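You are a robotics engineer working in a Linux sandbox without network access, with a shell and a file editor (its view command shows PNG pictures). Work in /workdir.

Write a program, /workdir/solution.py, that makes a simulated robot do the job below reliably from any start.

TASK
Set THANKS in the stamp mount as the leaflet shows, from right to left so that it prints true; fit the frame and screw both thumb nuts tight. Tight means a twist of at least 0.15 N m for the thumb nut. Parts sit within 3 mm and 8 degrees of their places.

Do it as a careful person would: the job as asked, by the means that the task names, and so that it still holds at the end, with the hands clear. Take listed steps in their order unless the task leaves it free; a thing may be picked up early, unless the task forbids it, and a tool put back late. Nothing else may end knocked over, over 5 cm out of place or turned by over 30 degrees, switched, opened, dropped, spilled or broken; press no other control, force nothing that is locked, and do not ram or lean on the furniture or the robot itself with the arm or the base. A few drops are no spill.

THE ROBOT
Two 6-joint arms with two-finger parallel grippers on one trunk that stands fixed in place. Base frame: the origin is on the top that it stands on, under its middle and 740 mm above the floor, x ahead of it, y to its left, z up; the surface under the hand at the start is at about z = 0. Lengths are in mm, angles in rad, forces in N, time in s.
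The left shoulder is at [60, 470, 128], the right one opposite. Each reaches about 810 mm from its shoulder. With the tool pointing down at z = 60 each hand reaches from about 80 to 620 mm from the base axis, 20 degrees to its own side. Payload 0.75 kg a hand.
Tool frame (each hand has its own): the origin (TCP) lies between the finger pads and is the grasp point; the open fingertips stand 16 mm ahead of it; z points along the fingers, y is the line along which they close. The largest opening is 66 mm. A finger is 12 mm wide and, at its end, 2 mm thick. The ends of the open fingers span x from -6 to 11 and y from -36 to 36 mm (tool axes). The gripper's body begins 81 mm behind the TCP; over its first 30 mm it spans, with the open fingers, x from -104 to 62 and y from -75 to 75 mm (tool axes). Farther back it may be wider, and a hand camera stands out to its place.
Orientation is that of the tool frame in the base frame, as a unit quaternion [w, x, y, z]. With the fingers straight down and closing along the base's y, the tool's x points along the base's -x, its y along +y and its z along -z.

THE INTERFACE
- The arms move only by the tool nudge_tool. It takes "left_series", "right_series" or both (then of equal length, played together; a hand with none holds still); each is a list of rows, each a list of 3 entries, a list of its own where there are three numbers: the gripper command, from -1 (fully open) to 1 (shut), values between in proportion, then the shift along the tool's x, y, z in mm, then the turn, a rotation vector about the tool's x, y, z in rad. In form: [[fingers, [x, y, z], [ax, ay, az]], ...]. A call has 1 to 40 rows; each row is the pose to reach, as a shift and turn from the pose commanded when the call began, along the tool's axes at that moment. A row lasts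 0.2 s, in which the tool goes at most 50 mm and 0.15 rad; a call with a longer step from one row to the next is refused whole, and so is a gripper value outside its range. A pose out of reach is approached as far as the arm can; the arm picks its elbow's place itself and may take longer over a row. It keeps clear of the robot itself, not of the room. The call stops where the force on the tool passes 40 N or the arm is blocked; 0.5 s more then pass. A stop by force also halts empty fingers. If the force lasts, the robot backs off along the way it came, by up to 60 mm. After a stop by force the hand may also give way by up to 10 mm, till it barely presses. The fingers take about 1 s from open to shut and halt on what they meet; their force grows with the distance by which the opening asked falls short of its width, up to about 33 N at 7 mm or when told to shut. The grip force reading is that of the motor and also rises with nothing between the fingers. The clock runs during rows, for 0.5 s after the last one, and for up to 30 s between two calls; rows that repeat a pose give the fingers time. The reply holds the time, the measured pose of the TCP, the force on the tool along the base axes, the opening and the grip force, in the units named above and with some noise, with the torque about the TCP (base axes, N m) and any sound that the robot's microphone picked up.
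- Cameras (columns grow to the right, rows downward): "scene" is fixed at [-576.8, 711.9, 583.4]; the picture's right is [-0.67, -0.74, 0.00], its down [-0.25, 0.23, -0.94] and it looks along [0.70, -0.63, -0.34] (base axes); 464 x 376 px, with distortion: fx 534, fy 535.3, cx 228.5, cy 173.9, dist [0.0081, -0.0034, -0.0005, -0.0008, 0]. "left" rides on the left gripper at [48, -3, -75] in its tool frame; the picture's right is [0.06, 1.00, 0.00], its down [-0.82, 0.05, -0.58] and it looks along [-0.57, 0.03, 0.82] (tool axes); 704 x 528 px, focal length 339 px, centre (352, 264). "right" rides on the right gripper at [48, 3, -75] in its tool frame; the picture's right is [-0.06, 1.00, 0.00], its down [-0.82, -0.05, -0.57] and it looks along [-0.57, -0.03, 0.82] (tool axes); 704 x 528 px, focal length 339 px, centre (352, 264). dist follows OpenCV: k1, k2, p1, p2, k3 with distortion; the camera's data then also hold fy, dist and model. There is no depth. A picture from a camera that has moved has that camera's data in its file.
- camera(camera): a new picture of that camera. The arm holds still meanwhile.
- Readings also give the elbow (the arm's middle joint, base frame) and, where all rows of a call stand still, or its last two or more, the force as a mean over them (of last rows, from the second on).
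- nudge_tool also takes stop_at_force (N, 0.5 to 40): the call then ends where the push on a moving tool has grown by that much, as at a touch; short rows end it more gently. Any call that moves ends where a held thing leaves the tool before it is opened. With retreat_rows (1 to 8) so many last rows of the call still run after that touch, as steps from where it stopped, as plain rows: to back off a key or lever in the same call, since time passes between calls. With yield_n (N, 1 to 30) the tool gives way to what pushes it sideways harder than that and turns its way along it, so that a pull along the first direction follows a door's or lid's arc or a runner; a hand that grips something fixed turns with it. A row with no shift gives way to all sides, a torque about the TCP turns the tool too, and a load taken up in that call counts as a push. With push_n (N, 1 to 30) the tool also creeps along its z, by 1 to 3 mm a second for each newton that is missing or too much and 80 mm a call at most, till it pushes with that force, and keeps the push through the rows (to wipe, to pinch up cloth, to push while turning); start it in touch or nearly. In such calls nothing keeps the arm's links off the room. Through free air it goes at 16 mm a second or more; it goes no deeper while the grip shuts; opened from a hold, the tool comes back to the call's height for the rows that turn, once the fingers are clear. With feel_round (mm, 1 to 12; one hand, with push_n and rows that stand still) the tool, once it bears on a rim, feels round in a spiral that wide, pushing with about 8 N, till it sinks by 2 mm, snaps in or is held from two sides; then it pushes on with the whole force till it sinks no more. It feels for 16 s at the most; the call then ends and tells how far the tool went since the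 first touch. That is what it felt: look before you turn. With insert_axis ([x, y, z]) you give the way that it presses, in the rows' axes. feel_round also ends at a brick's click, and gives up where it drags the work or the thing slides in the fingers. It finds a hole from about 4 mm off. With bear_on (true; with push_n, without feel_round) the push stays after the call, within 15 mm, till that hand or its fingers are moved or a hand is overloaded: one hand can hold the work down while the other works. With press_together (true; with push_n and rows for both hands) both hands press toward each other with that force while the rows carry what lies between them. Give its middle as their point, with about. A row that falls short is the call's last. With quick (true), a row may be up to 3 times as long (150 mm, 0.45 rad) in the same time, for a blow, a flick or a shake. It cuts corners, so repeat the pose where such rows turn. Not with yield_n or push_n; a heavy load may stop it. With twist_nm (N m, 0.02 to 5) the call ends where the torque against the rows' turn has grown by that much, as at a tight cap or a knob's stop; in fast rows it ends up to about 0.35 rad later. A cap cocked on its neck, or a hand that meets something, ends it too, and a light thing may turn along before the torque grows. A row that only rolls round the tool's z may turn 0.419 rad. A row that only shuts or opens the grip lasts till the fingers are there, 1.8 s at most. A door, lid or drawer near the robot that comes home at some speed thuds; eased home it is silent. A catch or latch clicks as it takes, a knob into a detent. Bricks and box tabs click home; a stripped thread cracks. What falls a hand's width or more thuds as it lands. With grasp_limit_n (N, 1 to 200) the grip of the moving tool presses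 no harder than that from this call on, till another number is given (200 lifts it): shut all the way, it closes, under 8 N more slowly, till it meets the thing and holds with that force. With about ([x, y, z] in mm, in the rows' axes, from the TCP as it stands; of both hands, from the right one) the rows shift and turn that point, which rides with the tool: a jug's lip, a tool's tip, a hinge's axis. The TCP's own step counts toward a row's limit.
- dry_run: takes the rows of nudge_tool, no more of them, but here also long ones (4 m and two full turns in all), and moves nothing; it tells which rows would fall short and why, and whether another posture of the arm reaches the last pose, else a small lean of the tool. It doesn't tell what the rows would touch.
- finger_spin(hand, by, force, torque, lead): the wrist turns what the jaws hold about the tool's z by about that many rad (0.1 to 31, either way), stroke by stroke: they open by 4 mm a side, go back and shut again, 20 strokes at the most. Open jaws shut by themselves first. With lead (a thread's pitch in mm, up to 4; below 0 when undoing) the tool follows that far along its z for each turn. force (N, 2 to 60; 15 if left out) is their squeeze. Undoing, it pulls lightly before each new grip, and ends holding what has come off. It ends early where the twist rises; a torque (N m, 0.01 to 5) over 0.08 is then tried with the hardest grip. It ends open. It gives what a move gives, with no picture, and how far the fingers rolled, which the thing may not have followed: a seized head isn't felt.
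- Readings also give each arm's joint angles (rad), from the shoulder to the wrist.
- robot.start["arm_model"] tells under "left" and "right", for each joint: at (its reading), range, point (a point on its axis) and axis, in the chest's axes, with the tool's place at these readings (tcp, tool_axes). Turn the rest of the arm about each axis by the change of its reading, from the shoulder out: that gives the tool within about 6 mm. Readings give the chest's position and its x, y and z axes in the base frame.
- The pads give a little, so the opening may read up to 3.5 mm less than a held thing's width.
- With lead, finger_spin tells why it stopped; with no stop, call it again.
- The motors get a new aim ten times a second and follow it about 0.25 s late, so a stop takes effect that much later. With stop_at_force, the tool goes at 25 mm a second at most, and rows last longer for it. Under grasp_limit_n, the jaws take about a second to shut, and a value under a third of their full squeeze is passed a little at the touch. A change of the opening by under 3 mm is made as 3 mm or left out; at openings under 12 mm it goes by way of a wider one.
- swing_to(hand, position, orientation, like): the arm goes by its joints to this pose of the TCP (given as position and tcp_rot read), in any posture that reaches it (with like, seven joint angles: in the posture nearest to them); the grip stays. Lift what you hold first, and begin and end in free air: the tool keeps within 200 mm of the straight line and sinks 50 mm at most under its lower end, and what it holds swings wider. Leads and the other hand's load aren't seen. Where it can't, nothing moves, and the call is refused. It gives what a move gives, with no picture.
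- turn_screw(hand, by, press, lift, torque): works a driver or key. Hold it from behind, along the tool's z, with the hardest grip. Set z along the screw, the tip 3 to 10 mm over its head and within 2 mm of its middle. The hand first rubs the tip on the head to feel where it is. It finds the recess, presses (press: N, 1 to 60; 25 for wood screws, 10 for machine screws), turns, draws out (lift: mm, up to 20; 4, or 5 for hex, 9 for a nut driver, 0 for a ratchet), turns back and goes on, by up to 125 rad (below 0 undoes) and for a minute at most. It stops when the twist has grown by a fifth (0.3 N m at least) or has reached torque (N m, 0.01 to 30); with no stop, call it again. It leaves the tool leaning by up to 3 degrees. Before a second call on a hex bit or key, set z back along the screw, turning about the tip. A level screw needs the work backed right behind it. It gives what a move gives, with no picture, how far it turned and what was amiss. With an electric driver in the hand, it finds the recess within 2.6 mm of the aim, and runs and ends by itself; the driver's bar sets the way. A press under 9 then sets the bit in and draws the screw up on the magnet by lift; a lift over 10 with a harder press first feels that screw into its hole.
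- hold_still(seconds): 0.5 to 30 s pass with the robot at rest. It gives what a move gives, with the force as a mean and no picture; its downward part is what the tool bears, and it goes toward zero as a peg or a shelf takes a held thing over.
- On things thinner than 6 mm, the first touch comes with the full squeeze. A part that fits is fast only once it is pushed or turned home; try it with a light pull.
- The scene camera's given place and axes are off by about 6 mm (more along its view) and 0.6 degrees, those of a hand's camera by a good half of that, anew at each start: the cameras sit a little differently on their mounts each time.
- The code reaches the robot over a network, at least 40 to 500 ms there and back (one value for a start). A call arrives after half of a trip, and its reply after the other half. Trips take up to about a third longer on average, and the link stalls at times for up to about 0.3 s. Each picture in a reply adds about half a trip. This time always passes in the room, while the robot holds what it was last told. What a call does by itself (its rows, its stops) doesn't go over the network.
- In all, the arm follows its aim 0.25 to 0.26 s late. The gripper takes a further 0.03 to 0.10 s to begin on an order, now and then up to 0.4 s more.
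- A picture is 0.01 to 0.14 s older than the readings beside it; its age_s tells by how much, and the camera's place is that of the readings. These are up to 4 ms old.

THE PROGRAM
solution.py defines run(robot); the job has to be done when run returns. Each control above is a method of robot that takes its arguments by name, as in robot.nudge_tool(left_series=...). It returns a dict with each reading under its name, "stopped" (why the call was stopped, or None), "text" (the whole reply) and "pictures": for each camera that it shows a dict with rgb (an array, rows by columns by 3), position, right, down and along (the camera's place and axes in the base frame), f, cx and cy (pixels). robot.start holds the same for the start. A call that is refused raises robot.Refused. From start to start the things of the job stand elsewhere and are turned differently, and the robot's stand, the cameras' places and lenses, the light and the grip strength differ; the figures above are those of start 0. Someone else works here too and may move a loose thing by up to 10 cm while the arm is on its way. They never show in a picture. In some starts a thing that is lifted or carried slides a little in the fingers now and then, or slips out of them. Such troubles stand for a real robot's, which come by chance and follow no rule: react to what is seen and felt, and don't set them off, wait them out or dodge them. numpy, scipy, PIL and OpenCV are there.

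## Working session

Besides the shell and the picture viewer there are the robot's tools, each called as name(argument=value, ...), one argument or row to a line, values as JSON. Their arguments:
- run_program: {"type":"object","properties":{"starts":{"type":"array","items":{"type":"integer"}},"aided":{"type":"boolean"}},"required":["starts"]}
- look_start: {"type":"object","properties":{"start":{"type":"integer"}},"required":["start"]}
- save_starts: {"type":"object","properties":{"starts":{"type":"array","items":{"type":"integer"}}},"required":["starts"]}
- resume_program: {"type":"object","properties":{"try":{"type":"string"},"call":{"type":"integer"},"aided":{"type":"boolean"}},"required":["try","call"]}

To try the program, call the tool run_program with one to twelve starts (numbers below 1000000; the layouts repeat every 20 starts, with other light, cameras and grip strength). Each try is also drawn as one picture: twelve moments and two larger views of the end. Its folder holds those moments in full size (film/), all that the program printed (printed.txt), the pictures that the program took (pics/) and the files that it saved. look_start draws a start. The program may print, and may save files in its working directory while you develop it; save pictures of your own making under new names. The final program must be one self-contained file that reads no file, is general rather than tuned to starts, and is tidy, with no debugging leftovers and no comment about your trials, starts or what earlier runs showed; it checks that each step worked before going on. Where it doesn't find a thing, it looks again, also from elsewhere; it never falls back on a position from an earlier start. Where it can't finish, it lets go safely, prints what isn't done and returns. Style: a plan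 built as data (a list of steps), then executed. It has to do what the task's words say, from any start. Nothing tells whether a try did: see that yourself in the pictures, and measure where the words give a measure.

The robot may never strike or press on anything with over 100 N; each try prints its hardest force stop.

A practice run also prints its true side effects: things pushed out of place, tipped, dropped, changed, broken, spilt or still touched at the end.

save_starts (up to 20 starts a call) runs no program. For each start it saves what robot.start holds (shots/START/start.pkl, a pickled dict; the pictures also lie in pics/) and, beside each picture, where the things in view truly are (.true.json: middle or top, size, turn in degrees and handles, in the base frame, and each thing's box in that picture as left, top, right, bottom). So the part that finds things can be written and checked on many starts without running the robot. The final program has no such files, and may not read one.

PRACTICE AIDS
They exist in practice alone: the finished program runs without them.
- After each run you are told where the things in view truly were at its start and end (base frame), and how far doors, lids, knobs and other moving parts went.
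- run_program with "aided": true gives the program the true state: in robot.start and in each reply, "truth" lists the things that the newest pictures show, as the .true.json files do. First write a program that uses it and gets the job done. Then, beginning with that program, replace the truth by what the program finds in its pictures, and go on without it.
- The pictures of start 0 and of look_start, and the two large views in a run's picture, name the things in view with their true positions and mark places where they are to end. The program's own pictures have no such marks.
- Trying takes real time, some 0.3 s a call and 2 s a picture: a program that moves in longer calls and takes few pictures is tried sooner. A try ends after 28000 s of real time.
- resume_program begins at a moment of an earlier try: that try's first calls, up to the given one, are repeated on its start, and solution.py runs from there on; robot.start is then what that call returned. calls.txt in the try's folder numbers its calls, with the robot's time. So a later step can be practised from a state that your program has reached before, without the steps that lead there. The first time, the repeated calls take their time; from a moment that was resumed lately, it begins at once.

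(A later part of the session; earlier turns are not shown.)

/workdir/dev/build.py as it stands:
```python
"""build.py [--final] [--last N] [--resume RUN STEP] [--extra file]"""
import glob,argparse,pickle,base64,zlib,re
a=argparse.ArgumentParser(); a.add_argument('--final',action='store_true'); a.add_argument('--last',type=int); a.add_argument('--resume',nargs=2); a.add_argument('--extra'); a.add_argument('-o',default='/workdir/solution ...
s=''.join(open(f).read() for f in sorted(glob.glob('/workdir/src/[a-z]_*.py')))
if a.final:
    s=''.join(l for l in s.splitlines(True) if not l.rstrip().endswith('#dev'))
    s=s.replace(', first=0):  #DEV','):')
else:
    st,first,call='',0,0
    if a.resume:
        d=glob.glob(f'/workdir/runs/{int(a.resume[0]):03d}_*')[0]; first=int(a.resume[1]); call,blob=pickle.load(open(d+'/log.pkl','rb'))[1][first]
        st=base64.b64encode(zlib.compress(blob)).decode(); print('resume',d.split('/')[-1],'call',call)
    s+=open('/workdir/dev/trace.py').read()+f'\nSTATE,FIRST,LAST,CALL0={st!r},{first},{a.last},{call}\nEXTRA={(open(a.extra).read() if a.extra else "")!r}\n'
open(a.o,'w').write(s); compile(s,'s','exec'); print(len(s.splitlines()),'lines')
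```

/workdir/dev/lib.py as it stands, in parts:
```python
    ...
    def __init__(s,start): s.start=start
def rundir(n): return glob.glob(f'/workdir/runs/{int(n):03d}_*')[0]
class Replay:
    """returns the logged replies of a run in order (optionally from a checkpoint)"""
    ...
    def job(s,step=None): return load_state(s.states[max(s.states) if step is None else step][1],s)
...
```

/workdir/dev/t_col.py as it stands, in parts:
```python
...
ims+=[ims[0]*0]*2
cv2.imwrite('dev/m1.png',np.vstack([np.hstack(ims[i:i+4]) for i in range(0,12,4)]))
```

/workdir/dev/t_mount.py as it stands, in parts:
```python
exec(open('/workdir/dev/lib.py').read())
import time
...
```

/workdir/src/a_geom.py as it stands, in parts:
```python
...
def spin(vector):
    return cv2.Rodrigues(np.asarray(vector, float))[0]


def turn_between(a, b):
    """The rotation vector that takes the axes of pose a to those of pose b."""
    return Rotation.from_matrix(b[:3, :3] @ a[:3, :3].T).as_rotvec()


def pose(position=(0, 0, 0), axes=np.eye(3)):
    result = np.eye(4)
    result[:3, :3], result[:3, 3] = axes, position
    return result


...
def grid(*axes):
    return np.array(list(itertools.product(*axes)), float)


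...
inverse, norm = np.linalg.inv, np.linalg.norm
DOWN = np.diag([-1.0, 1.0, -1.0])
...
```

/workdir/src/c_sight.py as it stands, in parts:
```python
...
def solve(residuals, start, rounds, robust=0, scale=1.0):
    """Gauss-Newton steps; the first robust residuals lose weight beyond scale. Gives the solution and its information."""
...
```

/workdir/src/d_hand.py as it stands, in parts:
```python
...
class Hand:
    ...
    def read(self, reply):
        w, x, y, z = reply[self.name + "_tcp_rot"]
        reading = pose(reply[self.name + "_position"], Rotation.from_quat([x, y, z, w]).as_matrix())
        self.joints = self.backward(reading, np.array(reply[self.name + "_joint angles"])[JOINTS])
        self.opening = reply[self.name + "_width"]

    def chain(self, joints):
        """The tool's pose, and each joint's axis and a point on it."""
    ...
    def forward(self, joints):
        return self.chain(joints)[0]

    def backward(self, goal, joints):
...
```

```bash
cd /workdir && python3 - <<'E'
p='dev/lib.py'; s=open(p).read()
s=s.replace("def rundir(n): return glob.glob(f'/workdir/runs/{int(n):03d}_*')[0]","def rundir(n):\n    n,_,st=str(n).partition('/'); return glob.glob(f'/workdir/runs/{int(n):03d}_start{st or chr(42)}')[0]")
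open(p,'w').write(s)
p='dev/build.py'; s=open(p).read()
s=s.replace("d=glob.glob(f'/workdir/runs/{int(a.resume[0]):03d}_*')[0]","n,_,st=a.resume[0].partition('/'); d=glob.glob(f'/workdir/runs/{int(n):03d}_start{st or chr(42)}')[0]")
open(p,'w').write(s)
E
cat > dev/joints.py <<'E'
exec(open('/workdir/dev/lib.py').read())
import sys
def joint_log(n):
    R=Replay(n); job=R.job(min(R.states)); out=[]; H={h.name:h for h in job.hands}
    for k,(m,kw,rep) in enumerate(R.log):
        if m in('start','camera'): continue
        for name,h in H.items():
            q0=h.joints.copy(); h.read(rep)
            if m=='nudge_tool' and name+'_series' in kw:
                qs=[]; q=q0
                for g,p,r in kw[name+'_series']:
                    a=h.aim@pose(p,spin(r)); q=h.backward(a,q); qs.append(q)
                h.aim=a; out.append((k,name,rep['time_s'],q0,np.array(qs),h.joints.copy(),h.forward(h.joints)[:3,3],rep[name+'_ft_force']))
                if rep['stopped'] or 'short by' in rep['text']: h.aim=h.forward(h.joints)
    return out
if __name__=='__main__':
    for k,name,t,q0,qs,q,p,f in joint_log(sys.argv[1]):
        i=lambda v:' '.join(f'{x*1000:5.0f}' for x in v)
        print(f'{k:3d} {name[0]} {t:6.1f} n{len(qs):2d} moved',i(q-q0),'| cmd-q',i(qs[-1]-q),'| last',i(qs[-1]-qs[max(0,len(qs)-4)])[:18],'|',p.round().astype(int),f)
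E
python3 dev/joints.py 8/7; python3 dev/joints.py 8/12 | tail -36
```

```text
  1 l    2.8 n11 moved  -356  -821   879    11   -96  -353 | cmd-q     7    -3     2    -8     8     4 | last   -82   -96    69  | [268 332 255] [6.8, -5.8, 4.9]
  2 r    5.2 n 9 moved  -296  -503   566    12   -93  -295 | cmd-q     5    -7     0    -8     1     6 | last   -80   -86    84  | [ 268 -331  253] [5.8, 4.2, 5.5]
  3 l    8.8 n15 moved    13   176   -82    -9   -78 -1557 | cmd-q    10    22   -17   -10     2     2 | last     1    16    -9  | [309 302 231] [-6.8, 5.2, -4.8]
  5 l   10.5 n 5 moved   150   134  -143     1    14   150 | cmd-q     9    19   -11   -11     6     3 | last    71    68   -73  | [310 239 231] [-5.8, 6.4, -6.1]
  7 l   12.2 n 5 moved   119   146  -172   -10    33   111 | cmd-q     6    17   -11    -2     3     6 | last    55    73   -90  | [310 180 229] [-6.5, 7.8, -6.2]
  9 l   13.9 n 5 moved    92   164  -222     4    56    95 | cmd-q     2    19   -17     4     5     4 | last    42    85  -121  | [308 120 229] [-6.8, 11.5, -6.7]
 11 l   15.7 n 5 moved    70   214  -323     0   110    72 | cmd-q     2    19   -22     6     9     3 | last    33   114  -182  | [310  60 228] [-8.3, 16.2, -8.5]
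 13 l   19.7 n16 moved  -443  -819   927    16  -130  1125 | cmd-q     4    -5     4    -7     7    13 | last   -63   -52    39  | [270 329 255] [6.0, -6.4, 4.3]
 14 r   23.3 n15 moved  -471    24    59    -5   -58 -2037 | cmd-q    13     8     1   -15    -3     9 | last   -37     9    -1  | [ 310 -441  229] [-0.4, 1.4, 2.7]
 16 r   25.0 n 5 moved   218    31   -30    -6   -10   212 | cmd-q    12    15   -16   -12     1    12 | last   106    25   -23  | [ 309 -386  230] [-5.7, -2.4, -3.5]
 18 r   26.7 n 5 moved   184    76   -71    -3    -5   182 | cmd-q    11    18   -16    -9     2    15 | last    87    45   -42  | [ 310 -330  231] [-6.4, -4.4, -2.7]
 20 r   28.4 n 5 moved   156   103  -102     5     3   162 | cmd-q     7    19   -16    -4     7     7 | last    70    56   -56  | [ 309 -273  230] [-6.1, -4.9, -4.5]
 22 r   30.1 n 5 moved   121   125  -138    -6    13   123 | cmd-q     5    15   -12    -7     8     5 | last    55    63   -71  | [ 311 -219  230] [-6.8, -6.7, -5.0]
 24 r   31.7 n 5 moved   102   139  -172    -2    38   101 | cmd-q    -1    12    -9     3     5     1 | last    44    70   -90  | [ 309 -164  230] [-5.3, -8.2, -5.8]
 26 r   33.5 n 5 moved    73   161  -223     5    64    75 | cmd-q     1     8    -6     1     3     2 | last    33    83  -119  | [ 311 -110  229] [-6.7, -11.0, -6.5]
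 28 r   35.1 n 5 moved    66   199  -317    -2   116    63 | cmd-q     0     5     1     4    -3     3 | last    30   106  -171  | [310 -55 231] [-8.6, -13.3, -8.5]
 30 r   39.1 n16 moved  -448  -848   994    12  -160  1118 | cmd-q     4    -6     2    -5     7    14 | last   -65   -52    40  | [ 268 -331  250] [6.7, 4.6, 2.5]
 31 r   50.4 n20 moved  -110   510   -87    32  -406  2332 | cmd-q     1    15   -14    -8     1    13 | last   -11    82   -40  | [ 397 -290  112] [-7.6, -3.5, 0.0]
 32 r   52.0 n 5 moved    -2    67    56     4  -126    40 | cmd-q     2    11     4   -12    -2    15 | last     0    41    51  | [ 401 -288   71] [1.4, 1.5, 4.1]
 33 r   53.0 n 2 moved     1    -0     1   -16    -3    14 | cmd-q     1    13    -8    -8     2     4 | last     0     0     0  | [ 402 -290   71] [-5.4, -2.8, 1.1]
 35 r   54.4 n 4 moved     0   -37   -76    -1   130    -1 | cmd-q     3   -23    -4    -5     3    -3 | last     4   -35   -59  | [ 402 -290  106] [1.3, -0.7, -5.3]
 36 r   59.2 n20 moved    89  -513   108    13   387 -2196 | cmd-q    10    -9   -14    -8    10     5 | last    22   -72   -12  | [ 272 -327  243] [1.3, 0.4, -5.9]
 37 r   60.4 n 3 moved     9   -26    -6     1    28  -112 | cmd-q     9    -5   -14    -9    10    -2 | last     3    -7    -2  | [ 265 -329  251] [0.8, 0.1, -5.8]
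 38 r   65.0 n20 moved  -252   950  -713    -6  -210 -2537 | cmd-q     1     1    14   -11   -13     2 | last    -8    72   -49  | [ 538 -305   96] [-1.5, -0.4, 4.2]
 39 r   66.2 n 3 moved    -2    21    62     2   -88    -6 | cmd-q     3     4    12   -13    -9     8 | last    -0     9    19  | [ 539 -306   66] [2.6, 0.9, 3.4]
 40 r   67.2 n 2 moved    -0    -0    14    -1    -9     4 | cmd-q     2   -27     7   -13    -6    14 | last     0     0     0  | [ 537 -307   63] [13.1, 4.0, 0.4]
 42 r   68.8 n 5 moved    -2   -33   -87    -1   111     9 | cmd-q     2   -33    -7   -14     4     7 | last    -1   -17   -52  | [ 539 -307  105] [-0.5, -0.3, -5.5]
 43 r   73.5 n20 moved   258  -946   719    -6   197  2520 | cmd-q    10   -10     3    -7     8    16 | last    55   -92    25  | [ 265 -331  255] [7.3, 4.4, 3.1]
 44 r   74.3 n 1 moved    -1    -0     0     1     2    -1 | cmd-q    11    -9     3    -8     6    17 | last     0     0     0  | [ 265 -331  255] [7.4, 3.3, 3.6]
 45 r   79.0 n20 moved   311   847  -690    -7  -147 -2164 | cmd-q     1    13   -16     4    10    -7 | last    26   157  -189  | [368 -89 146] [-7.9, -10.6, -4.4]
 46 r   81.7 n11 moved    40   451  -530     4   103  -749 | cmd-q     2   -44    22     1   -15    -1 | last    -0   -17   133  | [401 -12  63] [14.8, 18.5, 1.2]
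 47 r   82.7 n 2 moved    -7   -13    16     1   -10    -5 | cmd-q    -2   -40    15     4   -10     2 | last     0     0     0  | [404 -15  66] [13.4, 18.7, 1.0]
 49 r   84.4 n 5 moved     0    13  -204     5   169     2 | cmd-q    -3     1     8     2    -4    -0 | last    -1    29  -130  | [403 -14 119] [-13.9, -16.0, -4.5]
 50 r   89.1 n20 moved  -181 -1023  1272     5  -257  2170 | cmd-q    -1   -13    -0    -2    11     9 | last   -45  -128    99  | [ 302 -242  217] [7.1, 6.6, 3.5]
 51 r   91.5 n 9 moved  -165  -284   148     4   135   757 | cmd-q     6    -5    -0    -6     7     7 | last   -29   -37    14  | [ 262 -331  254] [5.8, 4.5, 4.7]
 52 r   95.1 n15 moved   675   709  -287   -23  -411  -524 | cmd-q     2    12     2     6     1    -6 | last     0    21    42  | [197 -56  93] [0.9, 1.7, 4.3]
 53 r   96.0 n 2 moved    -1    11    -1     2    11    -1 | cmd-q    -6     9    -5    13     0    -7 | last     0     0     0  | [196 -58  89] [-3.3, -10.3, -2.0]
 55 r   97.3 n 3 moved    -8   -23   -37    10    49    -2 | cmd-q    -3   -24    -9     9     8    -8 | last    -5   -11   -22  | [198 -57 109] [-0.2, -0.9, -5.7]
 56 r  100.5 n13 moved  -661  -684   316    17   355   521 | cmd-q     0    -7   -14    -6     8     6 | last  -113   -38   -20  | [ 263 -328  253] [1.0, 0.9, -4.5]
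 57 r  104.4 n16 moved   666   749  -242   -25  -492  -524 | cmd-q     1    13     2     6    -1    -5 | last    -0    32    40  | [199 -55  60] [0.9, 2.3, 4.4]
 58 r  105.6 n 2 moved    -2    -1    11     8    -7    -1 | cmd-q    -3   -21    -4     7     5    -4 | last     0     0     0  | [198 -56  58] [1.6, 7.6, -2.7]
 60 r  107.3 n 5 moved    -0   -58   -93    -0   152    -0 | cmd-q    -4   -26   -10    10     7    -3 | last    -2   -29   -48  | [198 -56 109] [-0.2, -0.9, -5.4]
 61 r  110.5 n13 moved  -664  -692   322    15   351   525 | cmd-q     0    -5   -15    -3     7    10 | last  -113   -38   -19  | [ 263 -329  254] [1.2, 1.9, -5.5]
 62 r  113.6 n12 moved    65   431   185    -7  -600  -276 | cmd-q     2    12     6    -6    -5     7 | last     0    33    34  | [ 325 -266   71] [1.4, 0.5, 4.6]
 63 r  114.6 n 2 moved    -1    -6    11    -2    -8    14 | cmd-q    -2   -16     4    -6    -0     3 | last     0     0     0  | [ 324 -267   71] [7.6, 5.7, -1.7]
 65 r  116.0 n 4 moved    -3   -62   -75    -2   137    -8 | cmd-q     1   -15    -8    -5     6     4 | last    -1   -44   -55  | [ 324 -268  111] [-0.4, 0.6, -5.8]
 66 r  118.4 n 9 moved   -57  -353  -118     1   469   271 | cmd-q     1    -6   -15    -5     8    10 | last   -14   -52   -48  | [ 265 -329  251] [0.2, 0.8, -5.5]
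 30 r   41.3 n16 moved  -444  -840   973    12  -152  1127 | cmd-q    -5   -11     3     4     5     1 | last   -65   -52    40  | [ 269 -330  253] [7.3, 5.8, 3.6]
 31 l   52.7 n20 moved   326  1042  -915    23  -126 -2011 | cmd-q     2    14   -11    -3     7    -4 | last    17   147  -201  | [387  46 108] [-10.0, 13.0, -2.8]
 32 l   54.1 n 4 moved     1    19    90     2  -108    -3 | cmd-q     2    15     9    -5    -9    -1 | last    -0    17    70  | [386  46  71] [0.1, -1.1, 4.1]
 33 l   55.2 n 2 moved    -4     1    18     1   -15    -3 | cmd-q     1   -16    -0    -5     0    -1 | last     0     0     0  | [387  48  65] [8.6, -12.5, 0.6]
 35 l   57.0 n 5 moved    -2   -12  -109     0   126    -1 | cmd-q     3   -31    -4    -5     2    -1 | last     1   -12   -55  | [388  48 105] [0.0, -0.9, -4.7]
 36 l   61.7 n20 moved  -316 -1041   904     8   103  2004 | cmd-q    13    -3    -1   -12     5    21 | last   -82  -128    46  | [270 322 253] [6.4, -5.3, 2.7]
 37 l   62.7 n 2 moved   -13   -19     6     1    11    33 | cmd-q    14     1    -3   -13     5    19 | last     0     0     0  | [267 328 256] [6.0, -4.8, 3.6]
 38 r   66.4 n15 moved   -80    26   613   -27  -644  1011 | cmd-q     3    17     4    -5    -0     8 | last     0    61    65  | [ 249 -371   72] [-0.1, 1.3, 5.9]
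 39 r   67.5 n 2 moved     9     9     1    -5     1     6 | cmd-q     5    15     3    -1     9     5 | last     0     0     0  | [ 247 -370   69] [0.5, -1.2, 2.8]
 41 r   69.3 n 5 moved     2   -79   -88     2   169     3 | cmd-q     2   -10   -11    -2     8     3 | last     2   -36   -46  | [ 246 -370  110] [1.8, -0.2, -6.9]
 42 r   72.6 n13 moved    71    62  -525     1   468 -1012 | cmd-q     9    13   -12    -2     8     7 | last     7    17   -66  | [ 273 -335  249] [-6.1, -5.9, -7.0]
 43 r   77.3 n20 moved  -185   517    45    -1  -564 -2033 | cmd-q    -2    10     6    -3    -4    -1 | last    -0    43    52  | [ 404 -329   70] [2.2, 1.4, 4.1]
 44 r   78.3 n 2 moved    -3    -0     2    -0    -2    -5 | cmd-q    -2   -18     7    -3    -4     3 | last     0     0     0  | [ 404 -330   69] [7.0, 3.6, -0.6]
 46 r   80.2 n 5 moved    -3   -55   -67     7   129    -1 | cmd-q    -0   -22   -10    -3     3     5 | last    -1   -27   -37  | [ 403 -331  108] [0.7, 0.7, -6.1]
 47 r   84.4 n18 moved   203  -473    25   -10   432  2054 | cmd-q     0   -13   -17    -0    10    -0 | last    20   -25   -13  | [ 271 -334  250] [2.2, -0.6, -6.6]
 48 r   89.2 n20 moved   465   141   148    -1  -293 -2062 | cmd-q     5    14     2     5     2    -8 | last    64    40     6  | [ 205 -221  168] [0.6, 1.1, 5.0]
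 49 r   93.2 n17 moved   238   260   -14    -6  -237 -1501 | cmd-q    -2     9     4    12    -2   -13 | last    -0    28    54  | [ 157 -144   90] [-0.3, 0.4, 5.1]
 50 r   94.3 n 2 moved    -6     0     1     5     0   -11 | cmd-q    -2   -18     5    13    -2    -8 | last     0     0     0  | [ 158 -145   90] [2.3, 8.7, -1.0]
 52 r   95.7 n 3 moved     4   -23   -39    -1    66     3 | cmd-q    -2   -26   -10    16     7   -12 | last     2   -14   -20  | [ 157 -145  108] [0.7, 0.3, -6.1]
 53 r  100.4 n20 moved  -342  -298    35     9   250  2055 | cmd-q    -7   -18   -10     8    11     0 | last   -68   -36   -11  | [ 221 -250  189] [0.1, 1.2, -6.1]
 54 r  104.3 n16 moved  -365   -86  -140    10   218  1504 | cmd-q    -3   -10   -10     2     7     3 | last   -27    -0   -15  | [ 270 -333  254] [0.2, 0.8, -5.8]
 55 r  108.1 n16 moved   706   461   188   -25  -628  -422 | cmd-q    -2     5    12    13    -8   -10 | last     0    43    41  | [ 158 -145   60] [1.0, 1.8, 4.9]
 56 r  109.2 n 2 moved    -1     1     5     7    -5    -2 | cmd-q    -1   -24    12    15    -6    -9 | last     0     0     0  | [ 157 -145   58] [2.5, 9.6, -0.1]
 58 r  111.0 n 5 moved     3   -83   -84     1   171    -1 | cmd-q    -5   -26    -8    17     1    -8 | last     0   -39   -47  | [ 155 -147  108] [1.6, 0.0, -7.1]
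 59 r  114.3 n13 moved  -725  -378  -102    20   458   411 | cmd-q    11   -12   -13    -0     8    19 | last   -96    -4   -49  | [ 271 -336  251] [0.3, 1.0, -5.5]
 60 r  119.0 n20 moved   576   953  -818   -15  -122 -1890 | cmd-q     2     9   -20     4    13    -8 | last    46   196  -258  | [274  -1 126] [-5.9, -14.5, -3.9]
 61 r  121.3 n 8 moved    38   277  -302    -7    35  -358 | cmd-q     2    -7    25     9   -18    -1 | last    -0    25   104  | [276  52  66] [-1.8, -6.4, 0.8]
 62 r  122.3 n 2 moved     2     1    17     6   -11    10 | cmd-q     1   -38    14     9   -12    -2 | last     0     0     0  | [273  51  60] [6.8, 18.9, 0.4]
 64 r  124.1 n 5 moved    -0     1  -134     0   131   -10 | cmd-q    -2   -13   -17     9     8     0 | last    -3    32   -93  | [273  51 100] [-6.0, -13.4, -6.2]
 65 r  128.9 n20 moved  -399 -1089  1199     6  -137  1944 | cmd-q    -6   -15    -5     4    12     1 | last  -110  -133    73  | [ 269 -263  224] [5.3, 8.4, 2.4]
 66 r  130.7 n 6 moved  -201  -150    34     1   105   322 | cmd-q    -1   -11     5     3     7     4 | last   -55   -32     5  | [ 270 -334  254] [4.7, 4.0, 3.2]
 67 r  135.4 n20 moved  -469   222   388     6  -614 -2358 | cmd-q     4    13     6   -11    -5    10 | last     0    57    67  | [ 337 -438   83] [0.6, 0.1, 4.8]
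 68 r  136.5 n 2 moved    -0    13    13    -0   -26     1 | cmd-q     4    13     5   -10    -4    10 | last     0     0     0  | [ 337 -438   76] [2.1, -0.4, 4.5]
 69 r  137.5 n 2 moved     3     9     3    -2     4     6 | cmd-q     8    14     3   -14     4    11 | last     0     0     0  | [ 334 -438   72] [2.4, -1.6, 3.6]
 71 r  139.2 n 4 moved     9   -53   -78   -13   143    15 | cmd-q     0   -15   -15    -7     8    -2 | last     2   -41   -63  | [ 335 -438  107] [0.1, -0.5, -6.6]
 72 r  143.4 n18 moved   455  -174  -330     4   496  2337 | cmd-q     5    11   -12    -1     7     6 | last    35    26   -36  | [ 273 -334  251] [-5.4, -4.6, -7.0]
```

```bash
cd /workdir && cat > dev/joints2.py <<'E'
exec(open('/workdir/dev/joints.py').read().replace("__name__=='__main__'","False"))
import matplotlib; matplotlib.use('Agg'); import matplotlib.pyplot as plt
fig,ax=plt.subplots(4,6,figsize=(20,12))
for r,n in enumerate(sys.argv[1:]):
    R=Replay(n); job=R.job(0); H={h.name:h for h in job.hands}; D=[]
    for k,name,t,q0,qs,q,p,f in joint_log(n):
        if name!='right': continue
        place,axes,piv=H[name].chain(q); J=np.vstack([np.cross(axes,place[:3,3]-piv).T/1000,axes.T]); tau=-J.T@np.r_[f,R.log[k][2][name+'_moment']]
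        D.append((t,*(qs[-1]-q)*1000,*tau))
        if r==0: print(k,f'{t:6.1f}',' '.join(f'{x*1000:5.0f}' for x in q-q0),'|',' '.join(f'{x*1000:4.0f}' for x in qs[-1]-q),'|',' '.join(f'{x:6.2f}' for x in tau),'|',q.round(2))
    D=np.array(D)
    for j in range(6):
        ax[2*r,j].scatter(D[:,7+j],D[:,1+j],c=D[:,0]); ax[2*r,j].grid()
        kp=[43,265,227,78,37,10.4][j]
        ax[2*r+1,j].plot(D[:,0],D[:,1+j]-D[:,7+j]/kp*1000,'.-'); ax[2*r+1,j].grid()
plt.tight_layout(); plt.savefig('dev/m1.png',dpi=75)
E
python3 dev/joints2.py 8/7 8/12
```

```text
Traceback (most recent call last):
  File "/workdir/dev/joints2.py", line 2, in <module>
    import matplotlib; matplotlib.use('Agg'); import matplotlib.pyplot as plt
    ^^^^^^^^^^^^^^^^^
ModuleNotFoundError: No module named 'matplotlib'
```

```bash
cd /workdir && cat > dev/joints2.py <<'E'
exec(open('/workdir/dev/joints.py').read().replace("__name__=='__main__'","False"))
for r,n in enumerate(sys.argv[1:]):
    R=Replay(n); job=R.job(0); H={h.name:h for h in job.hands}; D=[]
    for k,name,t,q0,qs,q,p,f in joint_log(n):
        if name!='right': continue
        place,axes,piv=H[name].chain(q); J=np.vstack([np.cross(axes,place[:3,3]-piv).T/1000,axes.T]); tau=-J.T@np.r_[f,R.log[k][2][name+'_moment']]
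        D.append((t,*(qs[-1]-q)*1000,*tau))
        print(k,f'{t:6.1f}',' '.join(f'{x*1000:5.0f}' for x in q-q0),'|',' '.join(f'{x*1000:4.0f}' for x in qs[-1]-q),'|',' '.join(f'{x:5.2f}' for x in tau),'|',f'{q[1]:.2f} {q[2]:.2f} {q[5]:.2f}')
E
python3 dev/joints2.py 8/7 
```

```text
2    5.2  -296  -503   566    12   -93  -295 |    5   -7    0   -8    1    6 | -0.05  0.18  2.62 -0.14  1.15 -0.02 | -0.37 1.86 0.58
14   23.3  -471    24    59    -5   -58 -2037 |   13    8    1  -15   -3    9 | -0.36  0.39  0.44 -0.33 -0.37 -0.00 | -0.35 1.93 -1.46
16   25.0   218    31   -30    -6   -10   212 |   12   15  -16  -12    1   12 |  0.08 -0.60 -2.61  0.07 -1.54  0.04 | -0.32 1.90 -1.25
18   26.7   184    76   -71    -3    -5   182 |   11   18  -16   -9    2   15 |  0.16 -0.29 -2.69  0.10 -1.86  0.05 | -0.24 1.83 -1.07
20   28.4   156   103  -102     5     3   162 |    7   19  -16   -4    7    7 | -0.02 -0.33 -2.64  0.08 -1.27  0.04 | -0.14 1.72 -0.90
22   30.1   121   125  -138    -6    13   123 |    5   15  -12   -7    8    5 | -0.09 -0.48 -3.08 -0.07 -1.59  0.06 | -0.02 1.58 -0.78
24   31.7   102   139  -172    -2    38   101 |   -1   12   -9    3    5    1 |  0.36 -1.01 -3.28  0.12 -1.64  0.06 | 0.12 1.41 -0.68
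26   33.5    73   161  -223     5    64    75 |    1    8   -6    1    3    2 |  0.33 -1.24 -3.82  0.17 -2.26  0.02 | 0.28 1.19 -0.61
28   35.1    66   199  -317    -2   116    63 |    0    5    1    4   -3    3 | -0.28 -2.21 -4.35 -0.19 -2.88  0.04 | 0.48 0.87 -0.54
30   39.1  -448  -848   994    12  -160  1118 |    4   -6    2   -5    7   14 | -0.07 -0.10  2.47 -0.01  1.89  0.04 | -0.37 1.87 0.58
31   50.4  -110   510   -87    32  -406  2332 |    1   15  -14   -8    1   13 | -0.21 -0.45 -2.86  0.01 -1.99  0.01 | 0.15 1.78 2.91
32   52.0    -2    67    56     4  -126    40 |    2   11    4  -12   -2   15 | -0.28  1.36  1.40 -0.11  0.04  0.01 | 0.21 1.84 2.95
33   53.0     1    -0     1   -16    -3    14 |    1   13   -8   -8    2    4 | -0.02  0.11 -1.73 -0.00 -1.18  0.01 | 0.21 1.84 2.96
35   54.4     0   -37   -76    -1   130    -1 |    3  -23   -4   -5    3   -3 |  0.48 -1.77 -0.94  0.32  0.46 -0.00 | 0.18 1.76 2.96
36   59.2    89  -513   108    13   387 -2196 |   10   -9  -14   -8   10    5 |  0.13 -1.36 -1.21  0.12  0.57 -0.02 | -0.34 1.87 0.77
37   60.4     9   -26    -6     1    28  -112 |    9   -5  -14   -9   10   -2 |  0.15 -1.19 -1.27  0.15  0.48 -0.05 | -0.36 1.86 0.65
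38   65.0  -252   950  -713    -6  -210 -2537 |    1    1   14  -11  -13    2 | -0.06  1.74  0.50  0.01 -0.67 -0.01 | 0.59 1.15 -1.88
39   66.2    -2    21    62     2   -88    -6 |    3    4   12  -13   -9    8 | -0.01  1.55  1.39  0.04  0.19 -0.00 | 0.61 1.21 -1.89
40   67.2    -0    -0    14    -1    -9     4 |    2  -27    7  -13   -6   14 |  0.20  0.89  3.71  0.01  2.53  0.02 | 0.61 1.23 -1.88
42   68.8    -2   -33   -87    -1   111     9 |    2  -33   -7  -14    4    7 |  0.07 -2.49 -1.45  0.13  0.21 -0.00 | 0.57 1.14 -1.87
43   73.5   258  -946   719    -6   197  2520 |   10  -10    3   -7    8   16 |  0.08  0.01  2.74  0.06  2.02  0.04 | -0.37 1.86 0.64
44   74.3    -1    -0     0     1     2    -1 |   11   -9    3   -8    6   17 |  0.33  0.16  2.77  0.18  1.89  0.03 | -0.37 1.86 0.64
45   79.0   311   847  -690    -7  -147 -2164 |    1   13  -16    4   10   -7 |  0.32 -1.60 -3.93  0.14 -2.32 -0.05 | 0.47 1.17 -1.52
46   81.7    40   451  -530     4   103  -749 |    2  -44   22    1  -15   -1 |  0.45  1.96  4.77  0.16  4.46 -0.00 | 0.93 0.64 -2.27
47   82.7    -7   -13    16     1   -10    -5 |   -2  -40   15    4  -10    2 | -0.37  1.70  4.57 -0.16  4.29  0.02 | 0.91 0.65 -2.27
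49   84.4     0    13  -204     5   169     2 |   -3    1    8    2   -4   -0 | -0.82 -2.46 -4.03 -0.17 -3.94 -0.01 | 0.93 0.45 -2.27
50   89.1  -181 -1023  1272     5  -257  2170 |   -1  -13   -0   -2   11    9 |  0.00  0.53  3.37 -0.11  2.17  0.03 | -0.10 1.72 -0.10
51   91.5  -165  -284   148     4   135   757 |    6   -5   -0   -6    7    7 | -0.09  0.33  2.79 -0.11  1.57 -0.01 | -0.38 1.87 0.65
52   95.1   675   709  -287   -23  -411  -524 |    2   12    2    6    1   -6 |  0.12  1.64  1.48  0.05  0.08  0.01 | 0.33 1.58 0.13
53   96.0    -1    11    -1     2    11    -1 |   -6    9   -5   13    0   -7 |  0.03 -0.93 -3.47  0.12 -1.79  0.03 | 0.34 1.58 0.13
55   97.3    -8   -23   -37    10    49    -2 |   -3  -24   -9    9    8   -8 |  0.07 -2.19 -1.58  0.11  0.14 -0.02 | 0.32 1.55 0.13
56  100.5  -661  -684   316    17   355   521 |    0   -7  -14   -6    8    6 | -0.07 -0.94 -0.77  0.02  0.60  0.05 | -0.37 1.86 0.65
57  104.4   666   749  -242   -25  -492  -524 |    1   13    2    6   -1   -5 |  0.05  1.78  1.67  0.02  0.17 -0.01 | 0.38 1.62 0.12
58  105.6    -2    -1    11     8    -7    -1 |   -3  -21   -4    7    5   -4 | -0.38 -0.59  1.84 -0.18  1.59 -0.01 | 0.38 1.63 0.12
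60  107.3    -0   -58   -93    -0   152    -0 |   -4  -26  -10   10    7   -3 |  0.01 -2.06 -1.48  0.15  0.15  0.04 | 0.32 1.54 0.12
61  110.5  -664  -692   322    15   351   525 |    0   -5  -15   -3    7   10 | -0.28 -1.31 -0.99 -0.22  0.71  0.07 | -0.37 1.86 0.65
62  113.6    65   431   185    -7  -600  -276 |    2   12    6   -6   -5    7 |  0.13  1.31  1.37  0.07 -0.04  0.01 | 0.06 2.04 0.37
63  114.6    -1    -6    11    -2    -8    14 |   -2  -16    4   -6   -0    3 |  0.04 -0.20  2.75 -0.10  1.72 -0.01 | 0.05 2.05 0.38
65  116.0    -3   -62   -75    -2   137    -8 |    1  -15   -8   -5    6    4 | -0.22 -1.63 -1.29 -0.15  0.31 -0.01 | -0.01 1.98 0.38
66  118.4   -57  -353  -118     1   469   271 |    1   -6  -15   -5    8   10 | -0.19 -1.13 -1.22 -0.16  0.44  0.06 | -0.36 1.86 0.65
```

```bash
cd /workdir && cat > dev/joints3.py <<'E'
exec(open('/workdir/dev/joints.py').read().replace("__name__=='__main__'","False"))
for n in sys.argv[1:]:
  R=Replay(n); job=R.job(min(R.states)); H={h.name:h for h in job.hands}
  for arm in('right','left'):
    h=H[arm]; P0=h.aim.copy(); A=[];b=[];W=[]; info=[]
    for k,name,t,q0,qs,q,p,f in joint_log(n):
        if name!=arm: continue
        place,axes,piv=h.chain(q); J=np.vstack([np.cross(axes,place[:3,3]-piv).T,axes.T]); Ji=inverse(J)
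        r=place[:3,3]-P0[:3,3]; S=np.array([[0,-r[2],r[1]],[r[2],0,-r[0]],[-r[1],r[0],0]])
        G=-Ji@np.block([[np.eye(3),-S/1000],[np.zeros((3,3)),np.eye(3)/1000]])*1000
        last=(qs[-1]-qs[-3]) if len(qs)>3 else q-q0
        last=np.where(abs(q-q0)>0.005,last,0) if len(qs)<6 else last
        ok=abs(last)>0.006
        if len(qs)<=3: ok=abs(last)>0.005
        g=-J[2]/500  # moment arm of weight at tcp
        for j in range(6):
            row=np.zeros(6+6+2); row[:6]=G[j]; row[6+j]=np.sign(last[j])
            if j in(1,2): row[11+j]=g[j]
            A.append(row); b.append((qs[-1]-q)[j]*1000); W.append(ok[j])
        info.append((k,q-q0,last,q))
    A,b,W=np.array(A),np.array(b),np.array(W)
    x=np.linalg.solve(A[W].T@A[W]+1e-3*np.eye(14),A[W].T@b[W]); res=(b-A@x).reshape(-1,6); Wm=W.reshape(-1,6)
    print(n,arm,'G',x[:6],'start rot vs DOWN',turn_between(P0,pose(axes=DOWN))*1000,'f',x[6:12],'g',x[12:],'rms',np.sqrt((res**2*Wm).sum(0)/Wm.sum(0)))
    if arm=='right':
        lead=(b-A[:,:6]@x[:6]).reshape(-1,6)
        for (k,mv,last,q),l,w in zip(info,lead,Wm): print(f'{k:3d}',' '.join(f'{v*1000:5.0f}' for v in mv),'|',' '.join(f"{'+' if s>0 and o else '-' if o else ' '}:{v:4.0f} " for v,s,o in zip(l,last,w)),q[1:3])
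E
python3 dev/joints3.py 8/7 8/12
```

```text
8/7 right G [ -1.21  -1.62   9.16  17.87 -19.24   0.51] start rot vs DOWN [ 8. -6. -2.] f [ 2.91 15.53  6.94 -3.09  4.07  3.32] g [-28.74 -12.61] rms [1.65 3.23 3.48 2.7  3.4  3.7 ]
  2  -296  -503   566    12   -93  -295 | -:  -2  -: -28  +:  -0   :  -4   :  -4  -:  -1  [-0.37  1.86]
 14  -471    24    59    -5   -58 -2037 | -:  -4   :  -7   :   0   :   1   :  -7  -:  -8  [-0.35  1.93]
 16   218    31   -30    -6   -10   212 | +:   1  +:  -3  -: -17   :  -1   :  -3  +:  -0  [-0.32  1.9 ]
 18   184    76   -71    -3    -5   182 | +:   5  +:  -2  -: -18   :  -3   :  -2  +:   7  [-0.24  1.83]
 20   156   103  -102     5     3   162 | +:   4  +:  -2  -: -18   :  -2   :   4  +:   4  [-0.14  1.72]
 22   121   125  -138    -6    13   123 | +:   4  +:  -6  -: -14   :  -8   :   6  +:   4  [-0.02  1.58]
 24   102   139  -172    -2    38   101 | +:   0  +:  -9  -: -12   :  -1  +:   3  +:   1  [0.12 1.41]
 26    73   161  -223     5    64    75 | +:   4  +: -13  -: -10   :  -4  +:   1  +:   3  [0.28 1.19]
 28    66   199  -317    -2   116    63 | +:   3  +: -15  -:  -5   :  -3  +:  -3  +:   4  [0.48 0.87]
 30  -448  -848   994    12  -160  1118 | -:  -3  -: -27  +:   1   :  -1   :   3  +:   7  [-0.37  1.87]
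 31  -110   510   -87    32  -406  2332 | -:  -2  +:  -4  -: -19   :  -0  -:  -1  +:   7  [0.15 1.78]
 32    -2    67    56     4  -126    40 |  :  -1  +:  -8  +:  -1   :  -3  -:  -3   :   8  [0.21 1.84]
 33     1    -0     1   -16    -3    14 |  :  -1   :  -5   : -13  -:  -0   :   1  +:  -3  [0.21 1.84]
 35     0   -37   -76    -1   130    -1 |  :  -0  -: -42  -:  -9   :   3  +:   2   : -10  [0.18 1.76]
 36    89  -513   108    13   387 -2196 | +:   4  -: -29  -: -14   :  -3  +:   6  -:  -2  [-0.34  1.87]
 37     9   -26    -6     1    28  -112 | +:   2  -: -26  -: -15   :  -4  +:   6  -:  -9  [-0.36  1.86]
 38  -252   950  -713    -6  -210 -2537 |  :  -2  +: -15   :   5   :   0  -: -11  -:  -3  [0.59 1.15]
 39    -2    21    62     2   -88    -6 |  :   1  +: -13  +:   4   :  -2  -:  -8  -:   2  [0.61 1.21]
 40    -0    -0    14    -1    -9     4 |  :  -0   : -44  +:  -2   :  -2  -:  -5   :   9  [0.61 1.23]
 42    -2   -33   -87    -1   111     9 |  :  -1   : -50  -: -16   :  -3  +:   6   :   2  [0.57 1.14]
 43   258  -946   719    -6   197  2520 | +:   3  -: -31  +:   3   :  -3  +:   3  +:   9  [-0.37  1.86]
 44    -1    -0     0     1     2    -1 |  :   5   : -30   :   3   :  -4   :   2   :  10  [-0.37  1.86]
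 45   311   847  -690    -7  -147 -2164 | +:   2  +:  -7  -: -22   :   0  +:  10  -:  -7  [0.47 1.17]
 46    40   451  -530     4   103  -749 |  :   2   : -59  +:   5   :  -3  -:  -9   :  -1  [0.93 0.64]
 47    -7   -13    16     1   -10    -5 | -:  -2  -: -56  +:  -1   :   0  -:  -4  -:   2  [0.91 0.65]
 49     0    13  -204     5   169     2 |  :  -2  +: -10  -: -17   :  -2  +:   7   :  -1  [0.93 0.45]
 50  -181 -1023  1272     5  -257  2170 | -:  -3  -: -34  +:  -2   :  -2  +:   8  +:   7  [-0.1   1.72]
 51  -165  -284   148     4   135   757 | -:  -1  -: -26   :  -0   :  -1  +:   2  +:  -0  [-0.38  1.87]
 52   675   709  -287   -23  -411  -524 |  :   4  +:  -7  +:  -1   :  -7  -:  -0   :   0  [0.33 1.58]
 53    -1    11    -1     2    11    -1 |  :  -3  +: -10   :  -8   :  -0  +:  -1   :  -1  [0.34 1.58]
 55    -8   -23   -37    10    49    -2 | -:  -0  -: -43  -: -12  +:  -3  +:   7   :  -2  [0.32 1.55]
 56  -661  -684   316    17   355   521 | -:  -6  -: -28  -: -14   :  -1  +:   4   :  -1  [-0.37  1.86]
 57   666   749  -242   -25  -492  -524 |  :   3  +:  -6  +:  -2   :  -8  -:  -2   :   2  [0.38 1.62]
 58    -2    -1    11     8    -7    -1 |  :  -2   : -40  +:  -8  +:  -6  -:   4   :   3  [0.38 1.63]
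 60    -0   -58   -93    -0   152    -0 |  :  -2  -: -44  -: -13   :  -3  +:   5   :   3  [0.32 1.54]
 61  -664  -692   322    15   351   525 | -:  -6  -: -26  -: -15   :   2  +:   3   :   3  [-0.37  1.86]
 62    65   431   185    -7  -600  -276 |  :   1  +:  -8  +:   2   :  -3  -:  -7   :   3  [0.06 2.04]
 63    -1    -6    11    -2    -8    14 |  :  -4  -: -35  +:  -1   :  -3  -:  -3  +:  -1  [0.05 2.05]
 65    -3   -62   -75    -2   137    -8 |  :  -1  -: -35  -: -12   :  -1  +:   4   :   0  [-0.01  1.98]
 66   -57  -353  -118     1   469   271 |  :  -6  -: -27  -: -16   :  -1  +:   4  +:   3  [-0.36  1.86]
8/7 left G [  1.79   2.5    4.05 -13.21 -24.69   1.39] start rot vs DOWN [-12.  -8.  -0.] f [  3.39  14.73   8.1    0.   -20.85   3.71] g [-23.83  28.62] rms [1.25 1.25 1.24  nan 1.27 1.78]
8/12 right G [ -0.99  -1.16   4.     8.71 -11.55  -0.55] start rot vs DOWN [ 6. -8. -0.] f [ 3.32 15.09  9.08  1.72  5.85  3.04] g [-21.    -8.41] rms [3.78 3.21 5.55 2.09 3.72 4.22]
  2   -61  -247   410     4  -188   -63 | -:  -3  -: -26  +:   7   :  -1  -:  -5  -:  -0  [-0.36  1.86]
 14  -462    14    77    -3   -63 -2033 | -: -10   :   1   :  -5   :   1   :  -4  -:  -9  [-0.35  1.94]
 16   205    33   -48    -1     0   205 | +:  -1  +:   6  -: -12   :  -1   :  -8  +:   0  [-0.32  1.89]
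 18   181    79   -65    -1   -14   181 | +:   4  +:   5  -: -13   :   3   :  -2  +:   5  [-0.24  1.82]
 20   153    98   -92     3    -1   152 | +:   8  +:   7  -: -22   :  -1   :   9  +:   7  [-0.14  1.73]
 22   129   131  -156     0    27   129 | +:   5  +:  -2  -:  -6   :  -4   :   0  +:   4  [-0.01  1.58]
 24    98   136  -166    -2    29    98 | +:   4  +:  -7  -:  -5   :  -5  +:   2  +:   4  [0.12 1.41]
 26    78   153  -213     0    60    78 | +:   4  +:  -4  -: -12   :  -6  +:   4  +:   4  [0.28 1.2 ]
 28    67   201  -315   -12   117    67 | +:   1  +:  -3  -: -14   :   5  +:   1  +:   1  [0.48 0.88]
 30  -444  -840   973    12  -152  1127 | -:  -7  -: -22  +:   2   :   5   :   2  +:  -0  [-0.36  1.85]
 38   -80    26   613   -27  -644  1011 |  :   1  +:   8  +:   1   :  -3  -:  -3   :   5  [-0.34  2.47]
 39     9     9     1    -5     1     6 | +:   3  +:   6   :   0  -:   1   :   6  +:   3  [-0.33  2.47]
 41     2   -79   -88     2   169     3 |  :   0  -: -20  -: -12   :   0  +:   5   :   0  [-0.41  2.39]
 42    71    62  -525     1   468 -1012 |  :   7  +:   2  -: -13   :  -2  +:   6  -:   5  [-0.35  1.86]
 43  -185   517    45    -1  -564 -2033 |  :  -4  +:  -0  +:   2   :   1  -:  -5   :  -4  [0.17 1.91]
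 44    -3    -0     2    -0    -2    -5 |  :  -4   : -28   :   3   :   1   :  -4  -:  -0  [0.17 1.91]
 46    -3   -55   -67     7   129    -1 |  :  -2  -: -32  -: -14  +:   1  +:   2   :   2  [0.11 1.84]
 47   203  -473    25   -10   432  2054 | +:  -2  -: -24   : -18   :   0  +:   8  +:  -2  [-0.36  1.87]
 48   465   141   148    -1  -293 -2062 | +:   8  +:   4   :   0   :  -1  -:   1  -:  -3  [-0.22  2.01]
 49   238   260   -14    -6  -237 -1501 |  :  -0  +:   1  +:   2   :   2  -:  -3   :  -6  [0.04 2.  ]
 50    -6     0     1     5     0   -11 | -:  -1   : -27   :   3   :   3   :  -4  -:  -1  [0.04 2.  ]
 52     4   -23   -39    -1    66     3 |  :  -0  -: -35  -: -11   :   6  +:   6   :  -6  [0.02 1.96]
 53  -342  -298    35     9   250  2055 | -:  -5  -: -29  -: -12   :   4  +:   9  +:   3  [-0.28  2.  ]
 54  -365   -86  -140    10   218  1504 | -:  -5   : -21   : -11   :   2   :   5  +:   2  [-0.37  1.86]
 55   706   461   188   -25  -628  -422 |  :  -1  +:  -3  +:  10   :   2  -:  -9   :  -3  [0.09 2.05]
 56    -1     1     5     7    -5    -2 |  :  -1   : -32   :  10  +:   5   :  -7   :  -2  [0.09 2.05]
 58     3   -83   -84     1   171    -1 |  :  -3  -: -34  -:  -9   :   8  +:  -0   :  -2  [0.01 1.97]
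 59  -725  -378  -102    20   458   411 | -:   8   : -23  -: -14   :   1  +:   6  +:  18  [-0.37  1.87]
 60   576   953  -818   -15  -122 -1890 | +:   3  +:   1  -: -25   :  -3  +:  14  -:  -6  [0.59 1.05]
 61    38   277  -302    -7    35  -358 |  :   2  +: -14  +:  17   :   2  -: -15   :  -0  [0.86 0.75]
 62     2     1    17     6   -11    10 |  :   1   : -46  +:   6  +:   2  -:  -9  +:  -1  [0.87 0.76]
 64    -0     1  -134     0   131   -10 |  :  -1   : -19  -: -27   :   1  +:  11   :   1  [0.87 0.63]
 65  -399 -1089  1199     6  -137  1944 | -:  -6  -: -26  +:  -6   :   2  +:  10  +:   2  [-0.22  1.83]
 66  -201  -150    34     1   105   322 | -:  -3  -: -22   :   4   :   4  +:   4  +:   3  [-0.37  1.86]
 67  -469   222   388     6  -614 -2358 |  :   1  +:   5  +:   4   :  -2  -:  -7   :   3  [-0.15  2.25]
 68    -0    13    13    -0   -26     1 |  :   1  +:   5  +:   3   :  -2  -:  -6   :   3  [-0.14  2.26]
 69     3     9     3    -2     4     6 |  :   5  +:   5   :   0   :  -6   :   2  +:   4  [-0.13  2.27]
 71     9   -53   -78   -13   143    15 |  :  -3  -: -24  -: -18   :   1  +:   6   :  -8  [-0.18  2.19]
 72   455  -174  -330     4   496  2337 | +:   3  +:   0  -: -13   :   0  +:   4  +:   4  [-0.35  1.86]
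8/12 left G [  0.03   0.75   7.34 -15.05  -8.15  -1.12] start rot vs DOWN [-12.  -6.   2.] f [ 2.73 10.14  7.32  0.    4.42  3.49] g [ -5.81 -12.55] rms [3.17 3.31 4.97  nan 5.51 4.08]/workdir/dev/joints3.py:23: RuntimeWarning: invalid value encountered in divide
  print(n,arm,'G',x[:6],'start rot vs DOWN',turn_between(P0,pose(axes=DOWN))*1000,'f',x[6:12],'g',x[12:],'rms',np.sqrt((res**2*Wm).sum(0)/Wm.sum(0)))
```

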